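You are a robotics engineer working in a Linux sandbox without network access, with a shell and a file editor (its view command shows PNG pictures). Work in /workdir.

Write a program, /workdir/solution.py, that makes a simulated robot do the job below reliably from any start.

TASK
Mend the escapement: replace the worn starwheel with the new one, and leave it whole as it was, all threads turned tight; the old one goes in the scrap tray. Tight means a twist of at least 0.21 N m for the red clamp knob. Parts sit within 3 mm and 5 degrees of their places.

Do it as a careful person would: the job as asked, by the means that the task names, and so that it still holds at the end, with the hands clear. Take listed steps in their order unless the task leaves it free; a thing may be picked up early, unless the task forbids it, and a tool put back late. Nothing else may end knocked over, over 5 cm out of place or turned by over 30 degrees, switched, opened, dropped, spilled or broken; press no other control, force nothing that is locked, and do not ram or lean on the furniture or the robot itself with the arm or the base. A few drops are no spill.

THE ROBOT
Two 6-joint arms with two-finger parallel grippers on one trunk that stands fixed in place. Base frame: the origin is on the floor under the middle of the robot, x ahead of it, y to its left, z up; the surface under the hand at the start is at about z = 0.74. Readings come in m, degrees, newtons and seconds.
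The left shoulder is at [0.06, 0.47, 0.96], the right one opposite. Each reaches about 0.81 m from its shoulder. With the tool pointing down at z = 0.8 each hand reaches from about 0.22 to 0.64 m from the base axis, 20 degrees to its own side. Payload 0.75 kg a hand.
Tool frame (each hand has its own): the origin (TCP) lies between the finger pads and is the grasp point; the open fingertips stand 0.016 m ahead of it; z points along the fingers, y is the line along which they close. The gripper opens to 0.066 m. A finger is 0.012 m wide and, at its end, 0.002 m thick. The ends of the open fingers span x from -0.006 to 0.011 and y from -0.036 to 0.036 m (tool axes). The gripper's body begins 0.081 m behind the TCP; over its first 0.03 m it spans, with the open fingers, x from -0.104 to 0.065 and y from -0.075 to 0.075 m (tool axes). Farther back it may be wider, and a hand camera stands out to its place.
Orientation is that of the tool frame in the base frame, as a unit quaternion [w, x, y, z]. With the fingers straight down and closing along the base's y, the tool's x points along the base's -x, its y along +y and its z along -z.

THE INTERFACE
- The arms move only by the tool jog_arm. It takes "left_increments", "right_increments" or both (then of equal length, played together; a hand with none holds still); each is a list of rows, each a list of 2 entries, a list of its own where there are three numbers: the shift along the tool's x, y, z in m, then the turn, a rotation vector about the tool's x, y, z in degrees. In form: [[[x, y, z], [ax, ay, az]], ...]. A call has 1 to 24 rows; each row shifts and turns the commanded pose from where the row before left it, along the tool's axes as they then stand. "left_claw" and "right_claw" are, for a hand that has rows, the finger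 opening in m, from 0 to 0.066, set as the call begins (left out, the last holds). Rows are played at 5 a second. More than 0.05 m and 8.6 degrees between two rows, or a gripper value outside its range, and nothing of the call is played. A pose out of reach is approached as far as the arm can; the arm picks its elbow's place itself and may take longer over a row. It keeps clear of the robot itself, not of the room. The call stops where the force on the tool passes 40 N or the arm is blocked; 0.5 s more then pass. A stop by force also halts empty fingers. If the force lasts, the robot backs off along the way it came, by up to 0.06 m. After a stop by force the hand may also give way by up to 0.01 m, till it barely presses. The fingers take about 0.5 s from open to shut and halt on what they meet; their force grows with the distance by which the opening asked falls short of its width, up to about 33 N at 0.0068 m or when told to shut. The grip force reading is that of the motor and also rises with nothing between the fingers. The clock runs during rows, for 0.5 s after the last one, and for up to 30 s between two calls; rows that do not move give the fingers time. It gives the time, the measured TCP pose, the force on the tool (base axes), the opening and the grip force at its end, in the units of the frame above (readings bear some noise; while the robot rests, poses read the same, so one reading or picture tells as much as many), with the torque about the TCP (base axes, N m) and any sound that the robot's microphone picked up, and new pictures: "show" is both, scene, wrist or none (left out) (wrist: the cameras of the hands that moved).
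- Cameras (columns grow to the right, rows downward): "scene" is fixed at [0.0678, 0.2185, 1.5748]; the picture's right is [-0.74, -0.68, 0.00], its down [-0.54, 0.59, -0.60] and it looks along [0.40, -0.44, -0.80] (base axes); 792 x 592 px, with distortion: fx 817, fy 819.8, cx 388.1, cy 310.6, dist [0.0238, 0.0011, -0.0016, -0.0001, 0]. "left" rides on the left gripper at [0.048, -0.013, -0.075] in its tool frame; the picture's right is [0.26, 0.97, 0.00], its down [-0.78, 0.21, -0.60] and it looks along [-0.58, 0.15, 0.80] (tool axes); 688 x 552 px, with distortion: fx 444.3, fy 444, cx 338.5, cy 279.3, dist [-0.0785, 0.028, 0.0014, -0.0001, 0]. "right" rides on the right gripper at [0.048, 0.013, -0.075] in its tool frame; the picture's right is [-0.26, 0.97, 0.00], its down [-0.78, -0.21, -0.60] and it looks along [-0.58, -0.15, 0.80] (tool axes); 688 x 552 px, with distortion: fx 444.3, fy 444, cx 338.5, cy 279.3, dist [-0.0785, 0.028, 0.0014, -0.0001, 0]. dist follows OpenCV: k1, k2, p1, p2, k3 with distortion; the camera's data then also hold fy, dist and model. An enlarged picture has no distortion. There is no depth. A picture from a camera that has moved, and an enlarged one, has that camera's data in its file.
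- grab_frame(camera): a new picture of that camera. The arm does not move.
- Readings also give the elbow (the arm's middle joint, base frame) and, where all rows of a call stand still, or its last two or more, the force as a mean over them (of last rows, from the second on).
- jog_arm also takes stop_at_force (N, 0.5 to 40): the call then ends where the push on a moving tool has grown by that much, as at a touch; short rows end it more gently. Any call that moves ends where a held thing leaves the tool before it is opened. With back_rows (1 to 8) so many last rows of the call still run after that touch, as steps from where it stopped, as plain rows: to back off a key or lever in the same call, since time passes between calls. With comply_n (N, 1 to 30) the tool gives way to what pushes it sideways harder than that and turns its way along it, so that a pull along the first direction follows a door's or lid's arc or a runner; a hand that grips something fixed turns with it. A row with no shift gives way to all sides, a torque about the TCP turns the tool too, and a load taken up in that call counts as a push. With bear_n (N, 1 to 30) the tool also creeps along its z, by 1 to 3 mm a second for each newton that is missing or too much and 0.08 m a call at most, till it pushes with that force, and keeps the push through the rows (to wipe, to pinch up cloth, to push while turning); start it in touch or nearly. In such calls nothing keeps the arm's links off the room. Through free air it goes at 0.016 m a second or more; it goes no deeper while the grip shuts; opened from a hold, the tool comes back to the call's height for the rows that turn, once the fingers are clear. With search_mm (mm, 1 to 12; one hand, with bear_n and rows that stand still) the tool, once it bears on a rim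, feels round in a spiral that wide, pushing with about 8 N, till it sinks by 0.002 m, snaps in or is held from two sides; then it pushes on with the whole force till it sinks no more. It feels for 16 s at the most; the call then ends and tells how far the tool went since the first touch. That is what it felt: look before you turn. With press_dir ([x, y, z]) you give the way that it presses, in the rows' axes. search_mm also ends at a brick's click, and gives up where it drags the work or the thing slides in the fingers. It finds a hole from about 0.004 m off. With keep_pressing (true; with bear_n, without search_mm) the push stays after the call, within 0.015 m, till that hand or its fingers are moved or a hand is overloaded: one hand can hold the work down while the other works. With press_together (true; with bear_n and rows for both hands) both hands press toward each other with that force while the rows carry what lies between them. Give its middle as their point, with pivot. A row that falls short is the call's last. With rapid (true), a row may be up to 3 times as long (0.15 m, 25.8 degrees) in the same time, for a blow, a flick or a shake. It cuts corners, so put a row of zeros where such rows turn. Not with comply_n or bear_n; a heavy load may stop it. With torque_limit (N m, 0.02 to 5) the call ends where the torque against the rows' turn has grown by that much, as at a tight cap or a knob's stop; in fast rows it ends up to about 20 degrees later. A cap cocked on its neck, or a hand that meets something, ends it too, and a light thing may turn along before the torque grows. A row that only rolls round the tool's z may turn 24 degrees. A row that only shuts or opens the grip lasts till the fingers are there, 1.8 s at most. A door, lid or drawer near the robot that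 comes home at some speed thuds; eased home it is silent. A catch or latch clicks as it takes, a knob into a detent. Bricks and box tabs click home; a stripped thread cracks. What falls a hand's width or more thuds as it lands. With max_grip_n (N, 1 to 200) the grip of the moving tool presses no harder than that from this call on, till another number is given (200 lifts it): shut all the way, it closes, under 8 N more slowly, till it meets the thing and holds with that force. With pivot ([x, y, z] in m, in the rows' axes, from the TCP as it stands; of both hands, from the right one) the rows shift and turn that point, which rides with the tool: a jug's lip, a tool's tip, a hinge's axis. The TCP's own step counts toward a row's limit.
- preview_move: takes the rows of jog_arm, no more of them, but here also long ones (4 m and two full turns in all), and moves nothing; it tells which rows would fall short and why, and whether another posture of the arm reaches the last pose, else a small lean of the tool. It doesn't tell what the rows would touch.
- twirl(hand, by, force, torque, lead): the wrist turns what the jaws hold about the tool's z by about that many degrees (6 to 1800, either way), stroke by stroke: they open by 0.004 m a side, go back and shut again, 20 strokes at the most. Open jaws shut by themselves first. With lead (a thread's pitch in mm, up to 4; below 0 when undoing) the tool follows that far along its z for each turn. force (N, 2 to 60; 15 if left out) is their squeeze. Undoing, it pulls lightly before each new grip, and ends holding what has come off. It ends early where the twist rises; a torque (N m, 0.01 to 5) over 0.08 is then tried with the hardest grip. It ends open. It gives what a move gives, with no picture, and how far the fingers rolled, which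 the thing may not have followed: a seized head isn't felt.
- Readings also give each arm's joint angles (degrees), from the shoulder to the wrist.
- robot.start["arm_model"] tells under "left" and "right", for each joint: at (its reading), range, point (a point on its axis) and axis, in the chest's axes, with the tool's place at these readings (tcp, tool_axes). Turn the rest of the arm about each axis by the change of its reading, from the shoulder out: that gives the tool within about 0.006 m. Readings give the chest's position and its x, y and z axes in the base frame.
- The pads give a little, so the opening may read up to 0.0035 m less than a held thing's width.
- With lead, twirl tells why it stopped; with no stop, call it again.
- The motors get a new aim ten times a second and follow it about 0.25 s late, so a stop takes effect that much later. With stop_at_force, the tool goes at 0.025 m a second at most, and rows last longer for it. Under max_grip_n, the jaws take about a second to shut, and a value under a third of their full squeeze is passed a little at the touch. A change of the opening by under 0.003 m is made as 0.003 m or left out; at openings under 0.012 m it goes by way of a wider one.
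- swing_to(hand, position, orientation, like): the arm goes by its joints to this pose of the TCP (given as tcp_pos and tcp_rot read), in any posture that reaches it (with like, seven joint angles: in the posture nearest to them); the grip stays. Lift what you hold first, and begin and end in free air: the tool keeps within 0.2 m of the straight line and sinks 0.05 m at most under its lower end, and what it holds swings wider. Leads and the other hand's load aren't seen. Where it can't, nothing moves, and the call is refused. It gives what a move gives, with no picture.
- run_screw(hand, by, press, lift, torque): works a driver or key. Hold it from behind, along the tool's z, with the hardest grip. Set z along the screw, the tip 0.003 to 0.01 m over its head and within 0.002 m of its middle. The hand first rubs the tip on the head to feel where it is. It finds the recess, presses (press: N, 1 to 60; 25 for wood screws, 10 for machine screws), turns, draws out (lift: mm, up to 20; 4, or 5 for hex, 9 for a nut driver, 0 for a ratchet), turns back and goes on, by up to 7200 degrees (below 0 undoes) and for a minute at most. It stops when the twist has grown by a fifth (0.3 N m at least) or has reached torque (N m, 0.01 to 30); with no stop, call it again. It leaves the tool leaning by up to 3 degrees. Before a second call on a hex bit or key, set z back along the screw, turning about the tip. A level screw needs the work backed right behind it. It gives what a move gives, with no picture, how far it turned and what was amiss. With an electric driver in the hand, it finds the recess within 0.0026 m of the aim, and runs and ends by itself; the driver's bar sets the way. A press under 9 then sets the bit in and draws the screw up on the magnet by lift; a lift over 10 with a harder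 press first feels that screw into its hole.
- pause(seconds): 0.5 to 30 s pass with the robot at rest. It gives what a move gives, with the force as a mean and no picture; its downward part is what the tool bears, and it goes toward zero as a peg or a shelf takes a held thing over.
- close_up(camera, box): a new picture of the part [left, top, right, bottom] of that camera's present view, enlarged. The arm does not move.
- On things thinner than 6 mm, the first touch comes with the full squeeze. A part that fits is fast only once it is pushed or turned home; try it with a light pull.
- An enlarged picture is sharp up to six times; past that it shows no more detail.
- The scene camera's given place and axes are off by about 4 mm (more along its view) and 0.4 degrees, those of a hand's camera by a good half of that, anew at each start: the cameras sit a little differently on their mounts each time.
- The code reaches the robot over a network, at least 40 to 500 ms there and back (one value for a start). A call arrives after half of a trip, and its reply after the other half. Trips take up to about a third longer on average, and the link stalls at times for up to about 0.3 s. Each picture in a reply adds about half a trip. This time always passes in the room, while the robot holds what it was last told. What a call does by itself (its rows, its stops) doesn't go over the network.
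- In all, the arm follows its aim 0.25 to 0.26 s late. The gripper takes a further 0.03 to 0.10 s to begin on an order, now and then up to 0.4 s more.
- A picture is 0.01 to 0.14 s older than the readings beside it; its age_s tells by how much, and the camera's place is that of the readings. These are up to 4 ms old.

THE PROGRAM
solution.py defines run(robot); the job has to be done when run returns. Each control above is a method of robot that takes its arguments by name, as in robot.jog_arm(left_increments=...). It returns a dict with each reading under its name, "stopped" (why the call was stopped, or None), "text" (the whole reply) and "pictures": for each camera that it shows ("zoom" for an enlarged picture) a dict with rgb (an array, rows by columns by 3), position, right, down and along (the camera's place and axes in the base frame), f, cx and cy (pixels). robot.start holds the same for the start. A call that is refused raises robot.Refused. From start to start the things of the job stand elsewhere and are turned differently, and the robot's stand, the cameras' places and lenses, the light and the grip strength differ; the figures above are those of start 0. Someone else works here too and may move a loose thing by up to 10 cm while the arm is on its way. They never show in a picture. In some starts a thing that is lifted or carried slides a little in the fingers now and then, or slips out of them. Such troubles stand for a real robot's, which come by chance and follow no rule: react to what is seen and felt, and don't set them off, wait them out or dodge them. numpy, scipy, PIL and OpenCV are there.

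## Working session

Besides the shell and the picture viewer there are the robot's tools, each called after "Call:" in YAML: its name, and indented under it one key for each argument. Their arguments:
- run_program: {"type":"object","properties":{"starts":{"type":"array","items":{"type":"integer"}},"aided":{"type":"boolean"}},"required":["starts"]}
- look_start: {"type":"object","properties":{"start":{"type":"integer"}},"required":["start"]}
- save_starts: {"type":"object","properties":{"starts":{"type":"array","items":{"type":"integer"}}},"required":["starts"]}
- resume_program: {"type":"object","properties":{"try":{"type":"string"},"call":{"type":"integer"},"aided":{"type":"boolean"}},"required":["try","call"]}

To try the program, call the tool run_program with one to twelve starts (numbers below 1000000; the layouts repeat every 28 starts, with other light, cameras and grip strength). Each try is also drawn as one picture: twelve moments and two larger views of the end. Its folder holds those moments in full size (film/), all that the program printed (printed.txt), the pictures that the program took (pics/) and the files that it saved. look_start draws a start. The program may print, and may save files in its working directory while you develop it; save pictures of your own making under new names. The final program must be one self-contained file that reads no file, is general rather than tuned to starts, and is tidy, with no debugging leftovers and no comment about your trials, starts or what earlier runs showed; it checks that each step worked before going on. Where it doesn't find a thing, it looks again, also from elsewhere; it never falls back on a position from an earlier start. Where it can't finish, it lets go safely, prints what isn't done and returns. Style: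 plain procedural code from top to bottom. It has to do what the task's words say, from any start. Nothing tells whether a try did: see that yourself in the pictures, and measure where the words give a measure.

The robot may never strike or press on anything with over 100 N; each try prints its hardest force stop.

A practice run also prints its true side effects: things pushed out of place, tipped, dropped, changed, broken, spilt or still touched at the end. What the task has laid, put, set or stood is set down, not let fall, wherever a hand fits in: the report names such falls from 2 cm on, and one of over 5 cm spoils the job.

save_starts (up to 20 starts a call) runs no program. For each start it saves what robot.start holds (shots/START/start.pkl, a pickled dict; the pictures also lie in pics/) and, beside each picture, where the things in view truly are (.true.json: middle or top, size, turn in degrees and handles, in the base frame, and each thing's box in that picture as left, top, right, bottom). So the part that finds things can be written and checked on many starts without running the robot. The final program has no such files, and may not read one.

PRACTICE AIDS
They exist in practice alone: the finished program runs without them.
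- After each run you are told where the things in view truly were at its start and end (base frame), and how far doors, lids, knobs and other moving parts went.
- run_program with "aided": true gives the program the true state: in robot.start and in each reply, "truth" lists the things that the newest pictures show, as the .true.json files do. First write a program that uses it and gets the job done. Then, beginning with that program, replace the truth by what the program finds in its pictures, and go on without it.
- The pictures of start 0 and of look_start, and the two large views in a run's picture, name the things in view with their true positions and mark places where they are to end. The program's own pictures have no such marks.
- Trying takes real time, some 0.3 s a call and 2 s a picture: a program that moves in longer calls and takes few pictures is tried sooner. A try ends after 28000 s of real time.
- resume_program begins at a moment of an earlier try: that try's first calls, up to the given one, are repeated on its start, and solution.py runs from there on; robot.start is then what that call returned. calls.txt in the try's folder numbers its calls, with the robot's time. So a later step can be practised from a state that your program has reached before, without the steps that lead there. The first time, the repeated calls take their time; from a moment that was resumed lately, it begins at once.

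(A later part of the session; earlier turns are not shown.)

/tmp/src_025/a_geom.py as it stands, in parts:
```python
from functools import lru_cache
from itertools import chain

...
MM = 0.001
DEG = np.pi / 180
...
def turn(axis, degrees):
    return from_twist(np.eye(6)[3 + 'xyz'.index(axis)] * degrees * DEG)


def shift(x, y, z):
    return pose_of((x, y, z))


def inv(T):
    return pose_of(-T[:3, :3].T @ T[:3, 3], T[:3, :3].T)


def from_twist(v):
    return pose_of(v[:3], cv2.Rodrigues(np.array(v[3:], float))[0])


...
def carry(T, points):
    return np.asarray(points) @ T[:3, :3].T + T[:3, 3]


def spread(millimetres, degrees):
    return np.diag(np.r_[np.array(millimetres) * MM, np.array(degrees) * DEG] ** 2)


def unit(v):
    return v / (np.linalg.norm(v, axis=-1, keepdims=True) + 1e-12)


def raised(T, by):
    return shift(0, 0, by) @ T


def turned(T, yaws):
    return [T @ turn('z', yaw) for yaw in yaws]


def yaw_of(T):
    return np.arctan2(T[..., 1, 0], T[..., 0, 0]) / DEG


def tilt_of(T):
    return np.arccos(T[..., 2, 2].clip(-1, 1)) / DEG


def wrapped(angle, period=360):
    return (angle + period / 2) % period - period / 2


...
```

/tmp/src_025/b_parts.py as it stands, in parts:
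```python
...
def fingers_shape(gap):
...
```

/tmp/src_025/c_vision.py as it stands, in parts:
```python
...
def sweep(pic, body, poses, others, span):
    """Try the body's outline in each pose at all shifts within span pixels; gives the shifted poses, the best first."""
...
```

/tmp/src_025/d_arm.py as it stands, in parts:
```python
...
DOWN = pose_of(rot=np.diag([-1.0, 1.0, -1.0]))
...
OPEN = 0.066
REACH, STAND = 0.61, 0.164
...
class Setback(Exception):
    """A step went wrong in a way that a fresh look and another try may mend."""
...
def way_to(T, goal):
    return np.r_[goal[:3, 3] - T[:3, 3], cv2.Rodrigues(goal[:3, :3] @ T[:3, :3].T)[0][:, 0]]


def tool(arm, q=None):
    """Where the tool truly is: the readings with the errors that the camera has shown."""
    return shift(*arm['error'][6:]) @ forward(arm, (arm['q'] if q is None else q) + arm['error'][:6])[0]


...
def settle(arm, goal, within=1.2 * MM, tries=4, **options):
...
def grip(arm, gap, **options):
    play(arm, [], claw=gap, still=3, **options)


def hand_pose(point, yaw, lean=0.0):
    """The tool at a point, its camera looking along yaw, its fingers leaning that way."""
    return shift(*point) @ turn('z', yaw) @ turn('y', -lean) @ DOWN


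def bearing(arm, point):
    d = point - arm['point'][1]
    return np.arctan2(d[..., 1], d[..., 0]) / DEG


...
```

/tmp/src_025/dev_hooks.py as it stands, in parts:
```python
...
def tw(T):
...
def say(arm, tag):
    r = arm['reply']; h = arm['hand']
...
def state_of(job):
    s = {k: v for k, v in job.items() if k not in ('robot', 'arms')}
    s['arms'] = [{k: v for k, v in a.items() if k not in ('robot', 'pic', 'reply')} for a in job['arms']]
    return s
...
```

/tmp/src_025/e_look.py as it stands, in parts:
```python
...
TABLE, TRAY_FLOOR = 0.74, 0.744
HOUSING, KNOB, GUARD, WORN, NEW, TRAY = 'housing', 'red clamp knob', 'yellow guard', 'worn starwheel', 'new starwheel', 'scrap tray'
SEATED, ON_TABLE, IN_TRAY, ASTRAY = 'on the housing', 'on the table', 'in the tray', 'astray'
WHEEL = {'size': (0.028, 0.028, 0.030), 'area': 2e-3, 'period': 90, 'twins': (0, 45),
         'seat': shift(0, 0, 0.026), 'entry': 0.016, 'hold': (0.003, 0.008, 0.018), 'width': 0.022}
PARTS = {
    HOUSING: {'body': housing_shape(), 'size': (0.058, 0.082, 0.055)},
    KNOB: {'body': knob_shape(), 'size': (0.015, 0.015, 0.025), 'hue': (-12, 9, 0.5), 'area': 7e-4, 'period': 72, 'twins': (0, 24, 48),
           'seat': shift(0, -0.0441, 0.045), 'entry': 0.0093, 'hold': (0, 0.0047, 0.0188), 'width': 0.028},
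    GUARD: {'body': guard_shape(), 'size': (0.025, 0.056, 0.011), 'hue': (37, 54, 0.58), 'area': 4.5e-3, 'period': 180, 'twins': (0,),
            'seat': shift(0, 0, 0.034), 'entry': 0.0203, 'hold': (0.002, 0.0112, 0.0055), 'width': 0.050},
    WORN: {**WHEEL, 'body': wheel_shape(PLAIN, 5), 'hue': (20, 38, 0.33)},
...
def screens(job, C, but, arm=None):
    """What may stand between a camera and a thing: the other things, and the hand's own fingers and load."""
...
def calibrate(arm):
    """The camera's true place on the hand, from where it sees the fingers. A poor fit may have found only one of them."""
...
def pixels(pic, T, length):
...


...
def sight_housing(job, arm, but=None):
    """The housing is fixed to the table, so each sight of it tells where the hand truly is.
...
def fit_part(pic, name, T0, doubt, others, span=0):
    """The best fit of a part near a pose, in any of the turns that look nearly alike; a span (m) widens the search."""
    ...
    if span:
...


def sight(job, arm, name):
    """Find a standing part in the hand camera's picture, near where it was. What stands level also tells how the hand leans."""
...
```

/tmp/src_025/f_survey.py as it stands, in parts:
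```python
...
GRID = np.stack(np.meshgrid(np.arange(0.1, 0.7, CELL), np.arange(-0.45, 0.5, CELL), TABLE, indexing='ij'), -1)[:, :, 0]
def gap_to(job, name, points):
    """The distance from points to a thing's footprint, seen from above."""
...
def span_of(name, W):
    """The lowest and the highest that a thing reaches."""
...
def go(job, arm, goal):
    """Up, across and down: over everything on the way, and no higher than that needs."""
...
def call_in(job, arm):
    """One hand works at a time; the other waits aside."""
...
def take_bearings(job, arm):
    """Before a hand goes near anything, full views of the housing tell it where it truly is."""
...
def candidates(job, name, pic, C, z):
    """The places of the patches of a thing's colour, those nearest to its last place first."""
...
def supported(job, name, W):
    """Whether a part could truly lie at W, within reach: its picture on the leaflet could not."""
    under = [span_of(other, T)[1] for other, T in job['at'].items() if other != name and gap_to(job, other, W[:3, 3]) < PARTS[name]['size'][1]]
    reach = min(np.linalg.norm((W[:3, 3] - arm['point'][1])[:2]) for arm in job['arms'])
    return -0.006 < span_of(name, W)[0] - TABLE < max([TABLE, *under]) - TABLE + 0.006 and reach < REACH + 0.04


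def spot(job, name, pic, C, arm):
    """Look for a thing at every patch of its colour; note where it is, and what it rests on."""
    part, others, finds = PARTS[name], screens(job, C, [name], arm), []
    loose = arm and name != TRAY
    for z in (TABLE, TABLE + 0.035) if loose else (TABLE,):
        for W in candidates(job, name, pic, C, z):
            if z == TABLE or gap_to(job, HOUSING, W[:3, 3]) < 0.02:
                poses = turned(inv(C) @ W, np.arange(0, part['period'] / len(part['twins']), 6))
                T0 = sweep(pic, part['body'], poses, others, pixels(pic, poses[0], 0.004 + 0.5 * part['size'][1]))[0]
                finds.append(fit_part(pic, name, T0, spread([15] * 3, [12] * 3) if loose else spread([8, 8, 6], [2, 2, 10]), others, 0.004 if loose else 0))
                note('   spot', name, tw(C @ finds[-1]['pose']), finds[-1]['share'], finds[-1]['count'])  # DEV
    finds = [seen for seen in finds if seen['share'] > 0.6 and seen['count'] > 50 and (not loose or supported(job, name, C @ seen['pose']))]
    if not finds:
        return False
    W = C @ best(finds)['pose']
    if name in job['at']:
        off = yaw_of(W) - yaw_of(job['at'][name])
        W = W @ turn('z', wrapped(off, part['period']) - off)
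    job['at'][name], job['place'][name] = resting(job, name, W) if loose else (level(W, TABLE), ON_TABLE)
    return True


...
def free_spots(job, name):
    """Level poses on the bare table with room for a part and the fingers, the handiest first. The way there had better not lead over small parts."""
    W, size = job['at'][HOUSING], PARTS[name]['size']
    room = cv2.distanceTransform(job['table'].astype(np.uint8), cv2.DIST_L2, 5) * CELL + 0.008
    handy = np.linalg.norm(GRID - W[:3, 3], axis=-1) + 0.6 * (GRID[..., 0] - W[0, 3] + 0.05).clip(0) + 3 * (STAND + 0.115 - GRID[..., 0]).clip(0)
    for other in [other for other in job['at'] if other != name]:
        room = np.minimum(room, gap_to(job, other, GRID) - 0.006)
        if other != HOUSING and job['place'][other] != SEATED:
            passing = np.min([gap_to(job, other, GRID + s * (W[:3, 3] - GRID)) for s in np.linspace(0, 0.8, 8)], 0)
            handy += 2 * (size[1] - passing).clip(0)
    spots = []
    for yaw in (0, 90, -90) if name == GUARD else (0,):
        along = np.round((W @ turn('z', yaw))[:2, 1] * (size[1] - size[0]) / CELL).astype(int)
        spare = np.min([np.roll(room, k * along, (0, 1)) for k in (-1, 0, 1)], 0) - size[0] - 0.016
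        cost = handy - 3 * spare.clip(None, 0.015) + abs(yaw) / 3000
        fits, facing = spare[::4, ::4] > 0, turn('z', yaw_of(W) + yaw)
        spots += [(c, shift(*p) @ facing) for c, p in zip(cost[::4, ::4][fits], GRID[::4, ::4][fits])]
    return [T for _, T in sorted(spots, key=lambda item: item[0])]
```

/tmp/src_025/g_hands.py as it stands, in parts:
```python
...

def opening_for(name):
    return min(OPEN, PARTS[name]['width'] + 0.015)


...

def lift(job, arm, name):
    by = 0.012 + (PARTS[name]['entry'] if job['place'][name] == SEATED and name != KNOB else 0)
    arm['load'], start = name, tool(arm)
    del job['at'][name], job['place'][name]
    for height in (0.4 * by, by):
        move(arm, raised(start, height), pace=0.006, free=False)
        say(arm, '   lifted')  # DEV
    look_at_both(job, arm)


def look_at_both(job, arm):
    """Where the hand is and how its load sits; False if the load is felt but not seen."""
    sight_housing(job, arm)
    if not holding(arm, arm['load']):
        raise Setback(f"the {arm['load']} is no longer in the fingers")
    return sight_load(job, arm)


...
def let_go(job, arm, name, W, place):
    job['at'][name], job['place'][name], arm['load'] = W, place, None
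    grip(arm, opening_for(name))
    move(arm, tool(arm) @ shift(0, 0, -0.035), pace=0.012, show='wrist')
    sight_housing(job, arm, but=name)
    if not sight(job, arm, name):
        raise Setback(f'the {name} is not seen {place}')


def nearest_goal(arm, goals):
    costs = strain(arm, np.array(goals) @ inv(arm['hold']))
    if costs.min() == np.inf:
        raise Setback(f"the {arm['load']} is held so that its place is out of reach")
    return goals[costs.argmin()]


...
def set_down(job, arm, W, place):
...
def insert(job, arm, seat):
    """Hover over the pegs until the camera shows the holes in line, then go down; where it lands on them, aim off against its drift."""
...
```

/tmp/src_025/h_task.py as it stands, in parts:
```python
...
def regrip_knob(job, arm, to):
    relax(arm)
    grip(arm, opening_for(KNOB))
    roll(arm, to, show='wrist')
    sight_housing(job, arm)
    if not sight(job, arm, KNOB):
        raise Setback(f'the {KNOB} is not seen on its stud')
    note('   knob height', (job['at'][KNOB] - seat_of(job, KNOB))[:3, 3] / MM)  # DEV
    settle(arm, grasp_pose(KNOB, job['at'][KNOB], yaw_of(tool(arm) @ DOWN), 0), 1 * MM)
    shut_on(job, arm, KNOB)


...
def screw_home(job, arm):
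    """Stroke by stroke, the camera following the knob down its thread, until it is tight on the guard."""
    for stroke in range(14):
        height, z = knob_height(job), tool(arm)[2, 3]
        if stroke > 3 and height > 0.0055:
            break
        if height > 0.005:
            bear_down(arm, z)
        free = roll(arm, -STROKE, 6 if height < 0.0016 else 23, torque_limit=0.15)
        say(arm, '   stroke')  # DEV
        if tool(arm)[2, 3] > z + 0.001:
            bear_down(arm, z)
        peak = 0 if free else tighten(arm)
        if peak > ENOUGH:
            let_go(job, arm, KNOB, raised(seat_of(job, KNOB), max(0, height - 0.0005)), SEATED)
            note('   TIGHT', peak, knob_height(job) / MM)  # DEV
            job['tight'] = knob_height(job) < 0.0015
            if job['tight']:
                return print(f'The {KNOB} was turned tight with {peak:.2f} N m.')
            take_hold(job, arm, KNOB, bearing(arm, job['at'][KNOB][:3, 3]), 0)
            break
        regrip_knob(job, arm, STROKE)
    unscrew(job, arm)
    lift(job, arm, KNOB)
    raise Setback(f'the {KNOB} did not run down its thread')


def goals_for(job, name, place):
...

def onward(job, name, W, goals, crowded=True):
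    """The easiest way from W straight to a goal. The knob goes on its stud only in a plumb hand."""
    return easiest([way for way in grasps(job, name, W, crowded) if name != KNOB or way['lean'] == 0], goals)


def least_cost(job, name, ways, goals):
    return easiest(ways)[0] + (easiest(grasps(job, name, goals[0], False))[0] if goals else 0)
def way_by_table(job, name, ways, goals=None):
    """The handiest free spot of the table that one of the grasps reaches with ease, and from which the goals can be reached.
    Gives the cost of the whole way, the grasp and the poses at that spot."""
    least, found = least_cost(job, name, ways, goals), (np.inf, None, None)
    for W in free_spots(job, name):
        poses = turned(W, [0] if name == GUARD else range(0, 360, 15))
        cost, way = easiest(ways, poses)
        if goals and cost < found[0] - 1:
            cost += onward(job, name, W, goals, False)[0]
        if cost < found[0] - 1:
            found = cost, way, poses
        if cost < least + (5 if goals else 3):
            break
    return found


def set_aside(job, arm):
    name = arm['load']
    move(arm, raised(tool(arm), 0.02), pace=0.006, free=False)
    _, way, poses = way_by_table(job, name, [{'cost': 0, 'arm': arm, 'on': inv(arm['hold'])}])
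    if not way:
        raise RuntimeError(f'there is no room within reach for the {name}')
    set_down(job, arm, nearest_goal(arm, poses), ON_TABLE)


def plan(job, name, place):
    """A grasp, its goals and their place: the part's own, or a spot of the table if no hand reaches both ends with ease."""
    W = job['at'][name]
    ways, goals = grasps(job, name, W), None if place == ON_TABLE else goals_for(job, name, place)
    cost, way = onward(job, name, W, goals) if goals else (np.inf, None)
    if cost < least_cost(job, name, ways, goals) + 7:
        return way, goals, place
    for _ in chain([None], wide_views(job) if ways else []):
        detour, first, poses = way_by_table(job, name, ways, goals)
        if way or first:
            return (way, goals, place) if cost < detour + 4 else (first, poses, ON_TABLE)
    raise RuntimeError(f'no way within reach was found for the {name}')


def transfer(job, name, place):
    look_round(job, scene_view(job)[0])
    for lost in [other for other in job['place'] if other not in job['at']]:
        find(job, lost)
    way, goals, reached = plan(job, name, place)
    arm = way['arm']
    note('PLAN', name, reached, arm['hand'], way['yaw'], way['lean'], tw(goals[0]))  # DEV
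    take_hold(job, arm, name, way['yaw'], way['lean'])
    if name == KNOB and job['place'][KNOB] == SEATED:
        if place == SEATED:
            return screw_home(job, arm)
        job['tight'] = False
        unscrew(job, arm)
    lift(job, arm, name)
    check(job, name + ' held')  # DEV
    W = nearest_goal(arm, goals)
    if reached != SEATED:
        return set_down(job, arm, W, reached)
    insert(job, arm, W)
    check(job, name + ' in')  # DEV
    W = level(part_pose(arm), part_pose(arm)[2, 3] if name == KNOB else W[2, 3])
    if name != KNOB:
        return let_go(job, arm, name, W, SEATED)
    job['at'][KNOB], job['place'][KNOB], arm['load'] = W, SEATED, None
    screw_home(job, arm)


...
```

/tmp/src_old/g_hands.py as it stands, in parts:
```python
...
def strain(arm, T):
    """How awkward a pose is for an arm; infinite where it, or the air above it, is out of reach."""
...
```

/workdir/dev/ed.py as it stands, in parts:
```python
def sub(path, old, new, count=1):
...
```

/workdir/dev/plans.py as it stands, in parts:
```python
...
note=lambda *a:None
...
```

```bash
cd /workdir && cat > /tmp/e1.py <<'EOF'
import sys; sys.path.insert(0,'dev')
from ed import sub
sub('a_geom.py', """def yaw_of(T):
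    return np.arctan2(T[..., 1, 0], T[..., 0, 0]) / DEG
""", """def yaw_of(T):
    return np.arctan2(T[..., 1, 0] - T[..., 0, 1], T[..., 0, 0] + T[..., 1, 1]) / DEG
""")
sub('e_look.py', """WHEEL = {'size': (0.028, 0.028, 0.030), 'area': 2e-3, 'period': 90, 'twins': (0, 45),
         'seat': shift(0, 0, 0.026), 'entry': 0.016, 'hold': (0.003, 0.008, 0.018), 'width': 0.022}
""", """
# A pinch: a point of the part, the place on the pads that takes it, the width there, and the hand's yaws unless the part is round.
BY_HEAD = {'point': (0, 0, 0.0188), 'pad': (0, 0, 0.0047), 'width': 0.028}
BY_HUB = {'point': (0, 0, 0.018), 'pad': (0.003, 0, 0.008), 'width': 0.022}
BY_SIDES = {'point': (0, 0, 0.0055), 'pad': (0.002, 0, 0.0112), 'width': 0.050, 'yaws': (90, -90)}
BY_ENDS = [{**BY_SIDES, 'point': (0, y, 0.0055), 'width': 0.0385, 'yaws': (0, 180)} for y in (0.0368, -0.0368)]

# period and twins: turns that look alike and nearly alike; entry: how far the pegs go in; tips: tilts about x and y in which it may lie.
WHEEL = {'size': (0.028, 0.028, 0.030), 'area': 2e-3, 'period': 90, 'twins': (0, 45),
         'seat': shift(0, 0, 0.026), 'entry': 0.016, 'pinches': [BY_HUB], 'tips': [(0, 25), (0, 55)]}
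""")
sub('e_look.py', """'entry': 0.0093, 'hold': (0, 0.0047, 0.0188), 'width': 0.028},""", """'entry': 0.0093, 'pinches': [BY_HEAD], 'tips': [(0, 63), (0, 90)]},""")
sub('e_look.py', """'entry': 0.0203, 'hold': (0.002, 0.0112, 0.0055), 'width': 0.050},""", """'entry': 0.0203, 'pinches': [BY_SIDES, *BY_ENDS], 'tips': [(0, 25), (20, 0), (0, 50)]},""")

sub('f_survey.py', """and reach < REACH + 0.04
""", """and reach < REACH + 0.11
""")
sub('f_survey.py', """def spot(job, name, pic, C, arm):
    \"\"\"Look for a thing at every patch of its colour; note where it is, and what it rests on.\"\"\"
    part, others, finds = PARTS[name], screens(job, C, [name], arm), []
    loose = arm and name != TRAY
    for z in (TABLE, TABLE + 0.035) if loose else (TABLE,):
        for W in candidates(job, name, pic, C, z):
            if z == TABLE or gap_to(job, HOUSING, W[:3, 3]) < 0.02:
                poses = turned(inv(C) @ W, np.arange(0, part['period'] / len(part['twins']), 6))
                T0 = sweep(pic, part['body'], poses, others, pixels(pic, poses[0], 0.004 + 0.5 * part['size'][1]))[0]
                finds.append(fit_part(pic, name, T0, spread([15] * 3, [12] * 3) if loose else spread([8, 8, 6], [2, 2, 10]), others, 0.004 if loose else 0))
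                note('   spot', name, tw(C @ finds[-1]['pose']), finds[-1]['share'], finds[-1]['count'])  # DEV
    finds = [seen for seen in finds if seen['share'] > 0.6 and seen['count'] > 50 and (not loose or supported(job, name, C @ seen['pose']))]
    if not finds:
""", """def lying(name, W, tip):
    \"\"\"Poses of a thing at W with a tilt about its x and y, turned every way.\"\"\"
    part, T = PARTS[name], turn('x', tip[0]) @ turn('y', tip[1])
    T = shift(*-carry(T, (0, 0, part['size'][2] / 2))[:2], -span_of(name, T)[0]) @ T
    return [at @ T for at in turned(W, range(0, 360, 10) if any(tip) else range(0, part['period'] // len(part['twins']), 6))]


def spot(job, name, pic, C, arm):
    \"\"\"Look for a thing at every patch of its colour; note where it is, and what it rests on.
    A hand's camera also finds a part that lies on the housing or has tipped over.\"\"\"
    part, others, finds = PARTS[name], screens(job, C, [name], arm), []
    loose = arm and name != TRAY
    doubt, span = (spread([15] * 3, [12] * 3), 0.004) if loose else (spread([8, 8, 6], [2, 2, 10]), 0)
    for z, tip in [(TABLE, (0, 0))] + ([(TABLE + 0.035, (0, 0))] + [(TABLE, tip) for tip in part['tips']] if loose else []):
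        if any(tip) and any(seen['share'] > 0.85 for seen in finds):
            break
        for W in candidates(job, name, pic, C, z):
            if z == TABLE or gap_to(job, HOUSING, W[:3, 3]) < 0.02:
                T0 = sweep(pic, part['body'], lying(name, inv(C) @ W, tip), others, pixels(pic, inv(C) @ W, 0.004 + 0.5 * part['size'][1]))[0]
                seen = fit_part(pic, name, T0, doubt, others, span)
                note('   spot', name, tip, tw(C @ seen['pose']), seen['share'], seen['count'])  # DEV
                if seen['share'] > 0.6 and seen['count'] > 50 and (not loose or supported(job, name, C @ seen['pose'])):
                    finds.append(seen)
    if not finds:
""")
sub('f_survey.py', """    \"\"\"Level poses on the bare table with room for a part and the fingers, the handiest first. The way there had better not lead over small parts.\"\"\"
""", """    \"\"\"Level poses on the bare table with room for a part and the fingers, the handiest first.
    The knob is easily knocked over, so it keeps away from the housing; and the way to a spot had better not lead past loose things.\"\"\"
""")
sub('f_survey.py', """    for other in [other for other in job['at'] if other != name]:
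        room =""", """    if name == KNOB:
        handy += 3 * (0.07 - gap_to(job, HOUSING, GRID)).clip(0)
    for other in [other for other in job['at'] if other != name]:
        room =""")
sub('f_survey.py', """            handy += 2 * (size[1] - passing).clip(0)
""", """            handy += 2 * (size[1] + 0.03 * (other == KNOB) - passing).clip(0)
""")

s = open('src/g_hands.py').read()
i, j = s.index('def opening_for'), s.index('def lift(')
s = s[:i] + '''def opening_for(pinch):
    return min(OPEN, pinch['width'] + 0.015)


def holding(arm):
    return abs(arm['gap'] - arm['pinch']['width'] + 0.001) < 0.003 and not arm['slipped']


def grasp_pose(W, pinch, yaw, lean):
    tipped = from_twist(np.r_[carry(W, pinch['point']), unit(np.cross((0, 0, 1), W[:3, 2])) * tilt_of(W) * DEG])
    return tipped @ hand_pose((0, 0, 0), yaw, lean) @ inv(shift(*pinch['pad'])) @ shift(0, 0, -0.1 * MM * abs(lean))


def crowding(job, name, pinch, T):
    """The cost of a pose of the open hand for its points that touch the table or come within 2 mm of another thing's side."""
    half = opening_for(pinch) / 2
    links = [(x, side * (half + y), z) for side in (1, -1) for x in (-0.03, 0, 0.03) for y, z in ((0.045, -0.04), (0.042, -0.081))]
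    palm = [(x, y, -0.081) for x in (-0.104, -0.07, 0.035, 0.065) for y in np.linspace(-0.075, 0.075, 7)]
    points = carry(raised(T, 0.0015), np.vstack([fingers_shape(2 * half)['edges'][::6, :3], links, palm]))
    near = points[:, 2] < TABLE + 0.002
    for other, W in job['at'].items():
        if other != name and (other != TRAY or gap_to(job, TRAY, T[:3, 3]) > 0) and gap_to(job, other, points).min() < 0.015:
            P = carry(inv(W), points)
            near |= np.any([(P @ planes[:, :3].T < planes[:, 3] + 0.002).all(1) for planes in PARTS[other]['body']['solids']], 0)
    return 2 * near.sum()


def grasps(job, name, W, real=True):
    """The ways to take a part at W: their cost, arm, pinch, yaw and lean, and the tool's pose on the part. Only a wheel is readily taken aslant.
    A loose part that truly lies there also has makeshift ways, steep or by an end, which serve only to bring it to a better spot."""
    ways, wheel, loose = [], name in (WORN, NEW), real and job['place'][name] != SEATED
    gentle = (0, 5, 10, 15, -12) if wheel else (0, 12, -12)
    for arm, pinch in product(job['arms'], PARTS[name]['pinches']):
        rounds = np.arange(-165, 166, 15) if tilt_of(W) > 20 else np.arange(-75, 91, 15)
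        yaws = yaw_of(W) + np.array(pinch['yaws']) if 'yaws' in pinch else bearing(arm, W[:3, 3]) // 15 * 15 + rounds
        for yaw, lean in product(yaws, gentle + (25, 35, 45, -25, -35)):
            makeshift = pinch in BY_ENDS or lean not in gentle or name == KNOB and lean != 0
            if loose or not makeshift:
                way = {'arm': arm, 'pinch': pinch, 'yaw': yaw, 'lean': lean, 'makeshift': makeshift, 'on': inv(W) @ grasp_pose(W, pinch, yaw, lean)}
                failures = sum(tried['arm'] is arm and tried['pinch'] is pinch and abs(wrapped(yaw - tried['yaw'])) < 20 for tried in job['tried'])
                way['cost'] = strain(arm, W @ way['on']) + 2 * failures + 6 * makeshift + (0 if wheel else min(abs(lean), 12))
                if way['cost'] < np.inf:
                    way['cost'] += crowding(job, name, pinch, W @ way['on']) if real else 0
                    ways.append(way)
    return ways


def easiest(ways, goals=None):
    """The cost of the easiest grasp, with that of the easiest goal for it, and that grasp."""
    costs = [way['cost'] + (strain(way['arm'], np.array(goals) @ way['on']).min() if goals else 0) for way in ways]
    return min(zip(costs, ways), key=lambda item: item[0], default=(np.inf, None))


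def take_hold(job, name, way):
    """Come down on a part in steps, looking at each, and shut the fingers on it."""
    arm, first, place = way['arm'], job['at'][name], job['place'][name]
    take_bearings(job, arm)
    call_in(job, arm)
    job['tried'].append(way)
    arm['pinch'] = way['pinch']

    def goal(height):
        W = job['at'][name]
        return grasp_pose(W, way['pinch'], way['yaw'] + wrapped(yaw_of(W) - yaw_of(first)) * (name == GUARD), way['lean']) @ shift(0, 0, -height)
    go(job, arm, raised(goal(0), 0.06))
    grip(arm, opening_for(arm['pinch']), show='wrist')
    calibrate(arm)
    for height in (0.035, 0.022, 0, None):
        anchored = sight_housing(job, arm)
        if not sight(job, arm, name) and not (anchored and place == SEATED and name != KNOB):
            raise Setback(f'the {name} is not where it was')
        if np.linalg.norm((job['at'][name] - first)[:2, 3]) > 0.03:
            raise Setback(f'the {name} has been moved')
        if height is not None:
            settle(arm, goal(height), 2 * MM if height else 1 * MM)
    note('   grasp miss', way_to(tool(arm), goal(0))[:3] / MM)  # DEV
    if np.linalg.norm((tool(arm) - goal(0))[:3, 3]) > 0.004:
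        raise Setback(f'the fingers did not get round the {name}')
    shut_on(job, arm, name)
    job['tried'].clear()


def shut_on(job, arm, name):
    grip(arm, 0)
    say(arm, '   gripped')  # DEV
    if not holding(arm):
        raise Setback(f'the fingers missed the {name}')
    arm['hold'] = inv(tool(arm)) @ job['at'][name]
    arm['hold'][1, 3] -= carry(arm['hold'], arm['pinch']['point'])[1]


''' + s[j:]
s = s.replace("holding(arm, arm['load'])", "holding(arm)").replace("grip(arm, opening_for(name))", "grip(arm, opening_for(arm['pinch']))")
s = s.replace('''def nearest_goal(arm, goals):
    costs = strain(arm, np.array(goals) @ inv(arm['hold']))
    if costs.min() == np.inf:
        raise Setback(f"the {arm['load']} is held so that its place is out of reach")
    return goals[costs.argmin()]
''', '''def as_held(arm):
    return {'arm': arm, 'pinch': arm['pinch'], 'on': inv(arm['hold']), 'cost': 0}


def nearest_goal(way, goals):
    costs = strain(way['arm'], np.array(goals) @ way['on'])
    if costs.min() == np.inf:
        raise Setback('a part is held so that its place is out of reach')
    return goals[costs.argmin()]
''')
open('src/g_hands.py', 'w').write(s)
sub('a_geom.py', 'from itertools import chain', 'from itertools import chain, product')

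s = open('src/h_task.py').read()
s = s.replace("holding(arm, arm['load'])", "holding(arm)").replace('opening_for(KNOB)', 'opening_for(BY_HEAD)')
s = s.replace("grasp_pose(KNOB, job['at'][KNOB], yaw_of(tool(arm) @ DOWN), 0)", "grasp_pose(job['at'][KNOB], BY_HEAD, yaw_of(tool(arm) @ DOWN), 0)")
s = s.replace("take_hold(job, arm, KNOB, bearing(arm, job['at'][KNOB][:3, 3]), 0)", "take_hold(job, KNOB, {'arm': arm, 'pinch': BY_HEAD, 'yaw': bearing(arm, job['at'][KNOB][:3, 3]), 'lean': 0})")
open('src/h_task.py', 'w').write(s)
EOF
python /tmp/e1.py; cat dev/plans.py dev/all.py; cat dev/brief.py
```

```text
import sys,time
exec(open('/workdir/dev/all.py').read()); exec(open('/workdir/dev/lay.py').read())
note=lambda *a:None
class R: pass
for s in map(int,sys.argv[1:]):
    r=R(); r.start=pickle.load(open(f'/workdir/shots/{s}/start.pkl','rb')); th=layout(s)
    job={'robot':r,'arms':[make_arm(r,h) for h in ('left','right')],'at':{},'tried':[],'relayed':[],'place':{KNOB:SEATED,GUARD:SEATED,WORN:SEATED,NEW:ON_TABLE,TRAY:ON_TABLE},'scene':stated_pose(r.start['pictures']['scene'])}
    job['at'][HOUSING]=shift(*th['yellow guard']['centre'][:2],TABLE)
    for n in (KNOB,GUARD,WORN): job['at'][n]=seat_of(job,n)
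    job['at'][NEW]=shift(*th[NEW]['centre'][:2],TABLE); t=th.get(TRAY,{'centre':[.52,-.24],'yaw':-98}); job['at'][TRAY]=shift(*t['centre'][:2],TABLE)@turn('z',t['yaw'])
    job['table']=(GRID[...,0]>.21)&(GRID[...,0]<.56)&(np.abs(GRID[...,1])<.33)
    out=[]; t0=time.time()
    for name,place in STEPS:
        for k in range(4):
            way,goals,reached=plan(job,name,place); arm=way['arm']; arm['hold']=inv(way['on']); arm['load']=name; W=nearest_goal(arm,goals); arm['load']=None
            fars=[np.linalg.norm(carry(T@way['on'],[0,0,-.2])-arm['point'][1]) for T in (job['at'][name],W)]
            out.append(f"{name.split()[0][:3]}>{reached.split()[-1][:3]} {arm['hand'][0].upper()}{way['yaw']:.0f}/{way['lean']} {fars[0]*1000:.0f},{fars[1]*1000:.0f}"+(f" @{W[0,3]*100:.0f},{W[1,3]*100:.0f}" if reached==ON_TABLE else ''))
            job['at'][name],job['place'][name]=W,reached
            if reached==place: break
    print(s,' | '.join(out),f'{time.time()-t0:.0f}s')
import glob as _g
for _f in sorted(_g.glob('/workdir/src/[a-z]_*.py')): exec(compile(open(_f).read(),_f,'exec'))
exec(open("/workdir/src/dev_hooks.py").read()); print=builtins.print; exec(open('/workdir/dev/dbg.py').read())
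import sys,re,glob
for d in sorted(sum([glob.glob(f'/workdir/runs/{a}*') for a in sys.argv[1:]],[]), key=lambda d:(d.split('/')[-1][:3],int(d.split('start')[-1]))):
    L=open(d+'/notes.txt').read().split('\n')
    print(d.split('/')[-1],'stops',sum(l.startswith('   stopped') for l in L),'hovers',sum('hover' in l for l in L),'jumps',sum('JUMP' in l for l in L),
          'mount',min([float(l.split()[-2]) for l in L if l.startswith('   mount')]),' '.join(l.strip() for l in L if 'TIGHT' in l),
          'BAD',[re.match(r'\s+see ([\d.]+) (.*?) \[',l).groups() for l in L if 'BAD' in l and 'housing' not in l])
    last=''
    for l in L:
        if l.startswith(('=====','PLAN')) and 'setback' not in l: last=l[:45]
        if ('!!' in l and 'torque grew' not in l) or l.startswith(('Trying','Stopped','Not done','Traceback')) or 'Error' in l: print('     ',l.strip()[:150],'|',last)
```

```bash
cd /workdir && cat > /tmp/e2.py <<'EOF'
import sys; sys.path.insert(0,'dev')
from ed import sub
sub('h_task.py', '''def onward(job, name, W, goals, crowded=True):
    """The easiest way from W straight to a goal. The knob goes on its stud only in a plumb hand."""
    return easiest([way for way in grasps(job, name, W, crowded) if name != KNOB or way['lean'] == 0], goals)


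''', '')
sub('h_task.py', '''        cost, way = easiest(ways, poses)
        if goals and cost < found[0] - 1:
            cost += onward(job, name, W, goals, False)[0]
''', '''        cost, way = easiest(ways, poses)
        if cost < found[0] - 1:
            cost += crowding(job, name, way['pinch'], nearest_goal(way, poses) @ way['on'])
            cost += easiest(grasps(job, name, W, False), goals)[0] if goals else 0
''')
sub('h_task.py', "[{'cost': 0, 'arm': arm, 'on': inv(arm['hold'])}]", "[as_held(arm)]")
sub('h_task.py', "set_down(job, arm, nearest_goal(arm, poses), ON_TABLE)", "set_down(job, arm, nearest_goal(way, poses), ON_TABLE)")
sub('h_task.py', '''    W = job['at'][name]
    ways, goals = grasps(job, name, W), None if place == ON_TABLE else goals_for(job, name, place)
    cost, way = onward(job, name, W, goals) if goals else (np.inf, None)
''', '''    ways, goals = grasps(job, name, job['at'][name]), None if place == ON_TABLE else goals_for(job, name, place)
    cost, way = easiest([way for way in ways if goals and not way['makeshift']], goals)
''')
sub('h_task.py', '''        detour, first, poses = way_by_table(job, name, ways, goals)
        if way or first:
''', '''        detour, first, poses = way_by_table(job, name, sorted(ways, key=lambda way: way['cost'])[:60], goals)
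        if min(cost, detour) < np.inf:
''')
sub('h_task.py', "take_hold(job, arm, name, way['yaw'], way['lean'])", "take_hold(job, name, way)")
sub('h_task.py', "way['yaw'], way['lean'], tw(goals[0]))  # DEV", "way['yaw'], way['lean'], way['pinch']['point'][1], round(way['cost'], 1), tw(goals[0]))  # DEV")
sub('h_task.py', "W = nearest_goal(arm, goals)", "W = nearest_goal(as_held(arm), goals)")
s=open('dev/plans.py').read()
s=s.replace("arm['hold']=inv(way['on']); arm['load']=name; W=nearest_goal(arm,goals); arm['load']=None","W=nearest_goal(way,goals)")
open('dev/plans.py','w').write(s)
s=open('src/dev_hooks.py').read()
s=s.replace("s = {k: v for k, v in job.items() if k not in ('robot', 'arms')}","s = {k: v for k, v in job.items() if k not in ('robot', 'arms', 'tried')}; s['tried'] = []")
open('src/dev_hooks.py','w').write(s)
s=open('dev/t_drop.py').read()
s=s.replace("opening_for(name)","opening_for(arm['pinch'])")
open('dev/t_drop.py','w').write(s)
EOF
python /tmp/e2.py; sed -n '/^def least_cost/,/^def recover/p' src/h_task.py; nproc; (python dev/plans.py 0 1 2 3 4 5 6 & python dev/plans.py 7 8 9 10 11 12 13 & python dev/plans.py 14 15 16 17 18 19 20 & python dev/plans.py 21 22 23 24 25 26 27; wait) 2>&1 | sort -n
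```

```text
def least_cost(job, name, ways, goals):
    return easiest(ways)[0] + (easiest(grasps(job, name, goals[0], False))[0] if goals else 0)


def way_by_table(job, name, ways, goals=None):
    """The handiest free spot of the table that one of the grasps reaches with ease, and from which the goals can be reached.
    Gives the cost of the whole way, the grasp and the poses at that spot."""
    least, found = least_cost(job, name, ways, goals), (np.inf, None, None)
    for W in free_spots(job, name):
        poses = turned(W, [0] if name == GUARD else range(0, 360, 15))
        cost, way = easiest(ways, poses)
        if cost < found[0] - 1:
            cost += crowding(job, name, way['pinch'], nearest_goal(way, poses) @ way['on'])
            cost += easiest(grasps(job, name, W, False), goals)[0] if goals else 0
        if cost < found[0] - 1:
            found = cost, way, poses
        if cost < least + (5 if goals else 3):
            break
    return found


def set_aside(job, arm):
    name = arm['load']
    move(arm, raised(tool(arm), 0.02), pace=0.006, free=False)
    _, way, poses = way_by_table(job, name, [as_held(arm)])
    if not way:
        raise RuntimeError(f'there is no room within reach for the {name}')
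    set_down(job, arm, nearest_goal(way, poses), ON_TABLE)


def plan(job, name, place):
    """A grasp, its goals and their place: the part's own, or a spot of the table if no hand reaches both ends with ease."""
    ways, goals = grasps(job, name, job['at'][name]), None if place == ON_TABLE else goals_for(job, name, place)
    cost, way = easiest([way for way in ways if goals and not way['makeshift']], goals)
    if cost < least_cost(job, name, ways, goals) + 7:
        return way, goals, place
    for _ in chain([None], wide_views(job) if ways else []):
        detour, first, poses = way_by_table(job, name, sorted(ways, key=lambda way: way['cost'])[:60], goals)
        if min(cost, detour) < np.inf:
            return (way, goals, place) if cost < detour + 4 else (first, poses, ON_TABLE)
    raise RuntimeError(f'no way within reach was found for the {name}')


def transfer(job, name, place):
    look_round(job, scene_view(job)[0])
    for lost in [other for other in job['place'] if other not in job['at']]:
        find(job, lost)
    way, goals, reached = plan(job, name, place)
    arm = way['arm']
    note('PLAN', name, reached, arm['hand'], way['yaw'], way['lean'], way['pinch']['point'][1], round(way['cost'], 1), tw(goals[0]))  # DEV
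    take_hold(job, name, way)
    if name == KNOB and job['place'][KNOB] == SEATED:
        if place == SEATED:
            return screw_home(job, arm)
        job['tight'] = False
        unscrew(job, arm)
    lift(job, arm, name)
    check(job, name + ' held')  # DEV
    W = nearest_goal(as_held(arm), goals)
    if reached != SEATED:
        return set_down(job, arm, W, reached)
    insert(job, arm, W)
    check(job, name + ' in')  # DEV
    W = level(part_pose(arm), part_pose(arm)[2, 3] if name == KNOB else W[2, 3])
    if name != KNOB:
        return let_go(job, arm, name, W, SEATED)
    job['at'][KNOB], job['place'][KNOB], arm['load'] = W, SEATED, None
    screw_home(job, arm)


def recover(job, name):
2
0 red>tab R45/0 551,506 @31,-3 | yel>tab R90/0 584,398 @33,-18 | wor>tra R45/5 567,456 | new>hou L-45/15 490,578 | yel>hou R90/0 398,584 | red>hou R60/0 506,551 3s
1 red>tab R60/0 557,537 @28,2 | yel>tab L-90/0 561,390 @34,20 | wor>tra R60/5 577,476 | new>hou L0/0 332,561 | yel>hou L-90/0 390,561 | red>hou R60/0 537,557 2s
2 red>tab R45/0 516,463 @31,-8 | yel>tab R90/0 547,362 @33,-23 | wor>tra R45/0 548,463 | new>tab L-45/0 562,540 @32,0 | new>hou R45/0 540,548 | yel>hou R90/0 362,547 | red>hou R60/0 463,516 4s
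3 red>tab R45/0 518,492 @28,-3 | yel>tab R90/0 552,407 @28,-13 | wor>tra R60/0 554,411 | new>hou R0/0 564,553 | yel>hou R90/0 407,552 | red>hou R60/0 492,518 3s
4 red>tab R45/0 481,448 @28,-8 | yel>tab R90/0 514,576 @28,6 | wor>tra R45/0 515,381 | new>tab L-45/0 517,509 @37,7 | new>hou R60/15 572,461 | yel>hou R90/0 576,514 | red>hou R60/0 448,481 4s
5 red>tab R45/0 588,550 @31,2 | yel>tab L-90/0 591,418 @30,13 | wor>tra R45/15 570,477 | new>hou L-45/5 424,575 | yel>hou L-90/0 418,591 | red>hou R60/0 550,588 3s
6 red>tab R45/0 588,532 @31,0 | yel>tab L-90/0 591,428 @39,20 | wor>tra R45/15 570,484 | new>hou L-45/5 434,575 | yel>hou L-90/0 428,591 | red>hou R60/0 532,588 2s
7 red>tab R60/0 557,537 @28,2 | yel>tab L-90/0 560,412 @37,20 | wor>tra R60/5 577,436 | new>hou L-60/0 388,562 | yel>hou L-90/0 412,560 | red>hou R60/0 537,557 3s
8 red>tab L-45/0 585,461 @36,12 | yel>tab L-90/0 557,573 @37,-1 | wor>tab L-45/0 558,477 @28,5 | wor>tra R75/10 532,574 | new>hou L-30/0 441,558 | yel>hou L-90/0 573,557 | red>hou L-45/0 461,585 19s
9 red>tab L-45/0 516,413 @28,12 | yel>tab L-90/0 483,574 @34,-3 | wor>tab L-45/0 485,477 @28,5 | wor>tra R75/10 532,568 | new>hou L-45/0 405,485 | yel>hou L0/0 574,483 | red>hou L-60/0 413,516 3s
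10 red>tab R60/0 557,537 @28,2 | yel>tab L-90/0 560,377 @31,19 | wor>tra R60/5 577,443 | new>hou L-45/0 433,562 | yel>hou L-90/0 377,560 | red>hou R60/0 537,557 2s
11 red>tab R45/0 551,506 @31,-3 | yel>tab R90/0 584,406 @32,-16 | wor>tra R45/5 567,434 | new>hou L-45/15 475,578 | yel>hou R90/0 406,584 | red>hou R60/0 506,551 1s
12 red>tab R60/0 557,537 @28,2 | yel>tab L-90/0 561,390 @34,20 | wor>tra R60/5 577,516 | new>hou R60/5 429,577 | yel>hou L-90/0 390,561 | red>hou R60/0 537,557 1s
13 red>tab L-45/0 585,461 @36,12 | yel>tab L-90/0 557,573 @37,-1 | wor>tab L-45/0 558,477 @28,5 | wor>tra R75/15 514,568 | new>hou L-30/0 379,558 | yel>hou L-90/0 573,557 | red>hou L-45/0 461,585 8s
14 red>tab R60/0 557,537 @28,2 | yel>tab L-90/0 560,447 @39,17 | wor>tra R60/5 577,547 | new>hou L-60/0 450,562 | yel>hou L0/0 447,560 | red>hou R60/0 537,557 3s
15 red>tab L-45/0 516,413 @28,12 | yel>tab L-90/0 483,350 @33,25 | wor>tab L-45/0 485,522 @28,0 | wor>tra R60/0 522,523 | new>hou L-45/0 380,485 | yel>hou L0/0 350,483 | red>hou L-60/0 413,516 4s
16 red>tab L-45/0 587,472 @31,7 | yel>tab L-90/0 554,369 @33,22 | wor>tab L-45/0 556,549 @32,-1 | wor>tra R60/0 531,541 | new>hou L-45/0 504,556 | yel>hou L-90/0 369,554 | red>hou L-60/0 472,587 4s
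17 red>tab L-60/0 527,340 @29,22 | yel>tab L-90/0 491,546 @46,10 | wor>tra R60/10 576,508 | new>hou L-60/0 574,492 | yel>hou L-90/0 546,491 | red>hou L-45/0 340,527 3s
18 red>tab R45/0 516,455 @31,-9 | yel>tab R90/0 547,373 @36,-25 | wor>tra R45/0 548,506 | new>hou R45/0 506,548 | yel>hou R90/0 373,547 | red>hou R60/0 455,516 3s
19 red>tab R45/0 551,506 @31,-3 | yel>tab R90/0 584,398 @33,-18 | wor>tra R45/5 567,462 | new>hou L-45/15 431,578 | yel>hou R90/0 398,584 | red>hou R60/0 506,551 3s
20 red>tab R45/0 551,506 @31,-3 | yel>tab R90/0 584,406 @32,-16 | wor>tra R45/5 567,415 | new>hou L-45/15 487,578 | yel>hou R90/0 406,584 | red>hou R60/0 506,551 2s
21 red>tab R45/0 588,550 @31,2 | yel>tab L-90/0 591,428 @39,20 | wor>tra R45/15 570,392 | new>hou L-30/5 392,575 | yel>hou L-90/0 428,591 | red>hou R60/0 550,588 3s
22 red>tab R45/0 551,506 @31,-3 | yel>tab R90/0 584,398 @33,-18 | wor>tra R45/5 567,499 | new>hou L-60/15 356,578 | yel>hou R90/0 398,584 | red>hou R60/0 506,551 3s
23 red>tab L-45/0 550,472 @31,7 | yel>tab L-90/0 519,388 @39,27 | wor>tab L-45/0 521,572 @35,-2 | wor>tra R60/0 538,558 | new>hou L-45/0 393,521 | yel>hou L0/0 388,519 | red>hou L-60/0 472,550 5s
24 red>tab R60/0 487,372 @28,-17 | yel>tab L-90/0 576,396 @29,15 | wor>tra R60/0 525,354 | new>hou L-45/0 516,577 | yel>hou L-90/0 396,576 | red>hou R60/0 372,487 3s
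25 red>tab R60/0 529,410 @29,-13 | yel>tab L-90/0 533,376 @32,20 | wor>tra R60/0 568,474 | new>hou L0/0 408,533 | yel>hou L-90/0 376,533 | red>hou R60/0 410,529 3s
26 red>tab R60/0 487,350 @27,-19 | yel>tab L-90/0 576,393 @27,14 | wor>tra R60/0 525,402 | new>hou L-60/0 442,577 | yel>hou L-90/0 393,576 | red>hou R30/0 350,487 3s
27 red>tab R45/0 551,506 @31,-3 | yel>tab R90/0 584,398 @33,-18 | wor>tra R45/5 567,497 | new>hou L-45/15 587,578 | yel>hou R90/0 398,584 | red>hou R60/0 506,551 2s
```

```bash
cd /workdir && python dev/build.py dev/t_drop.py
```

```text
1484 lines
```

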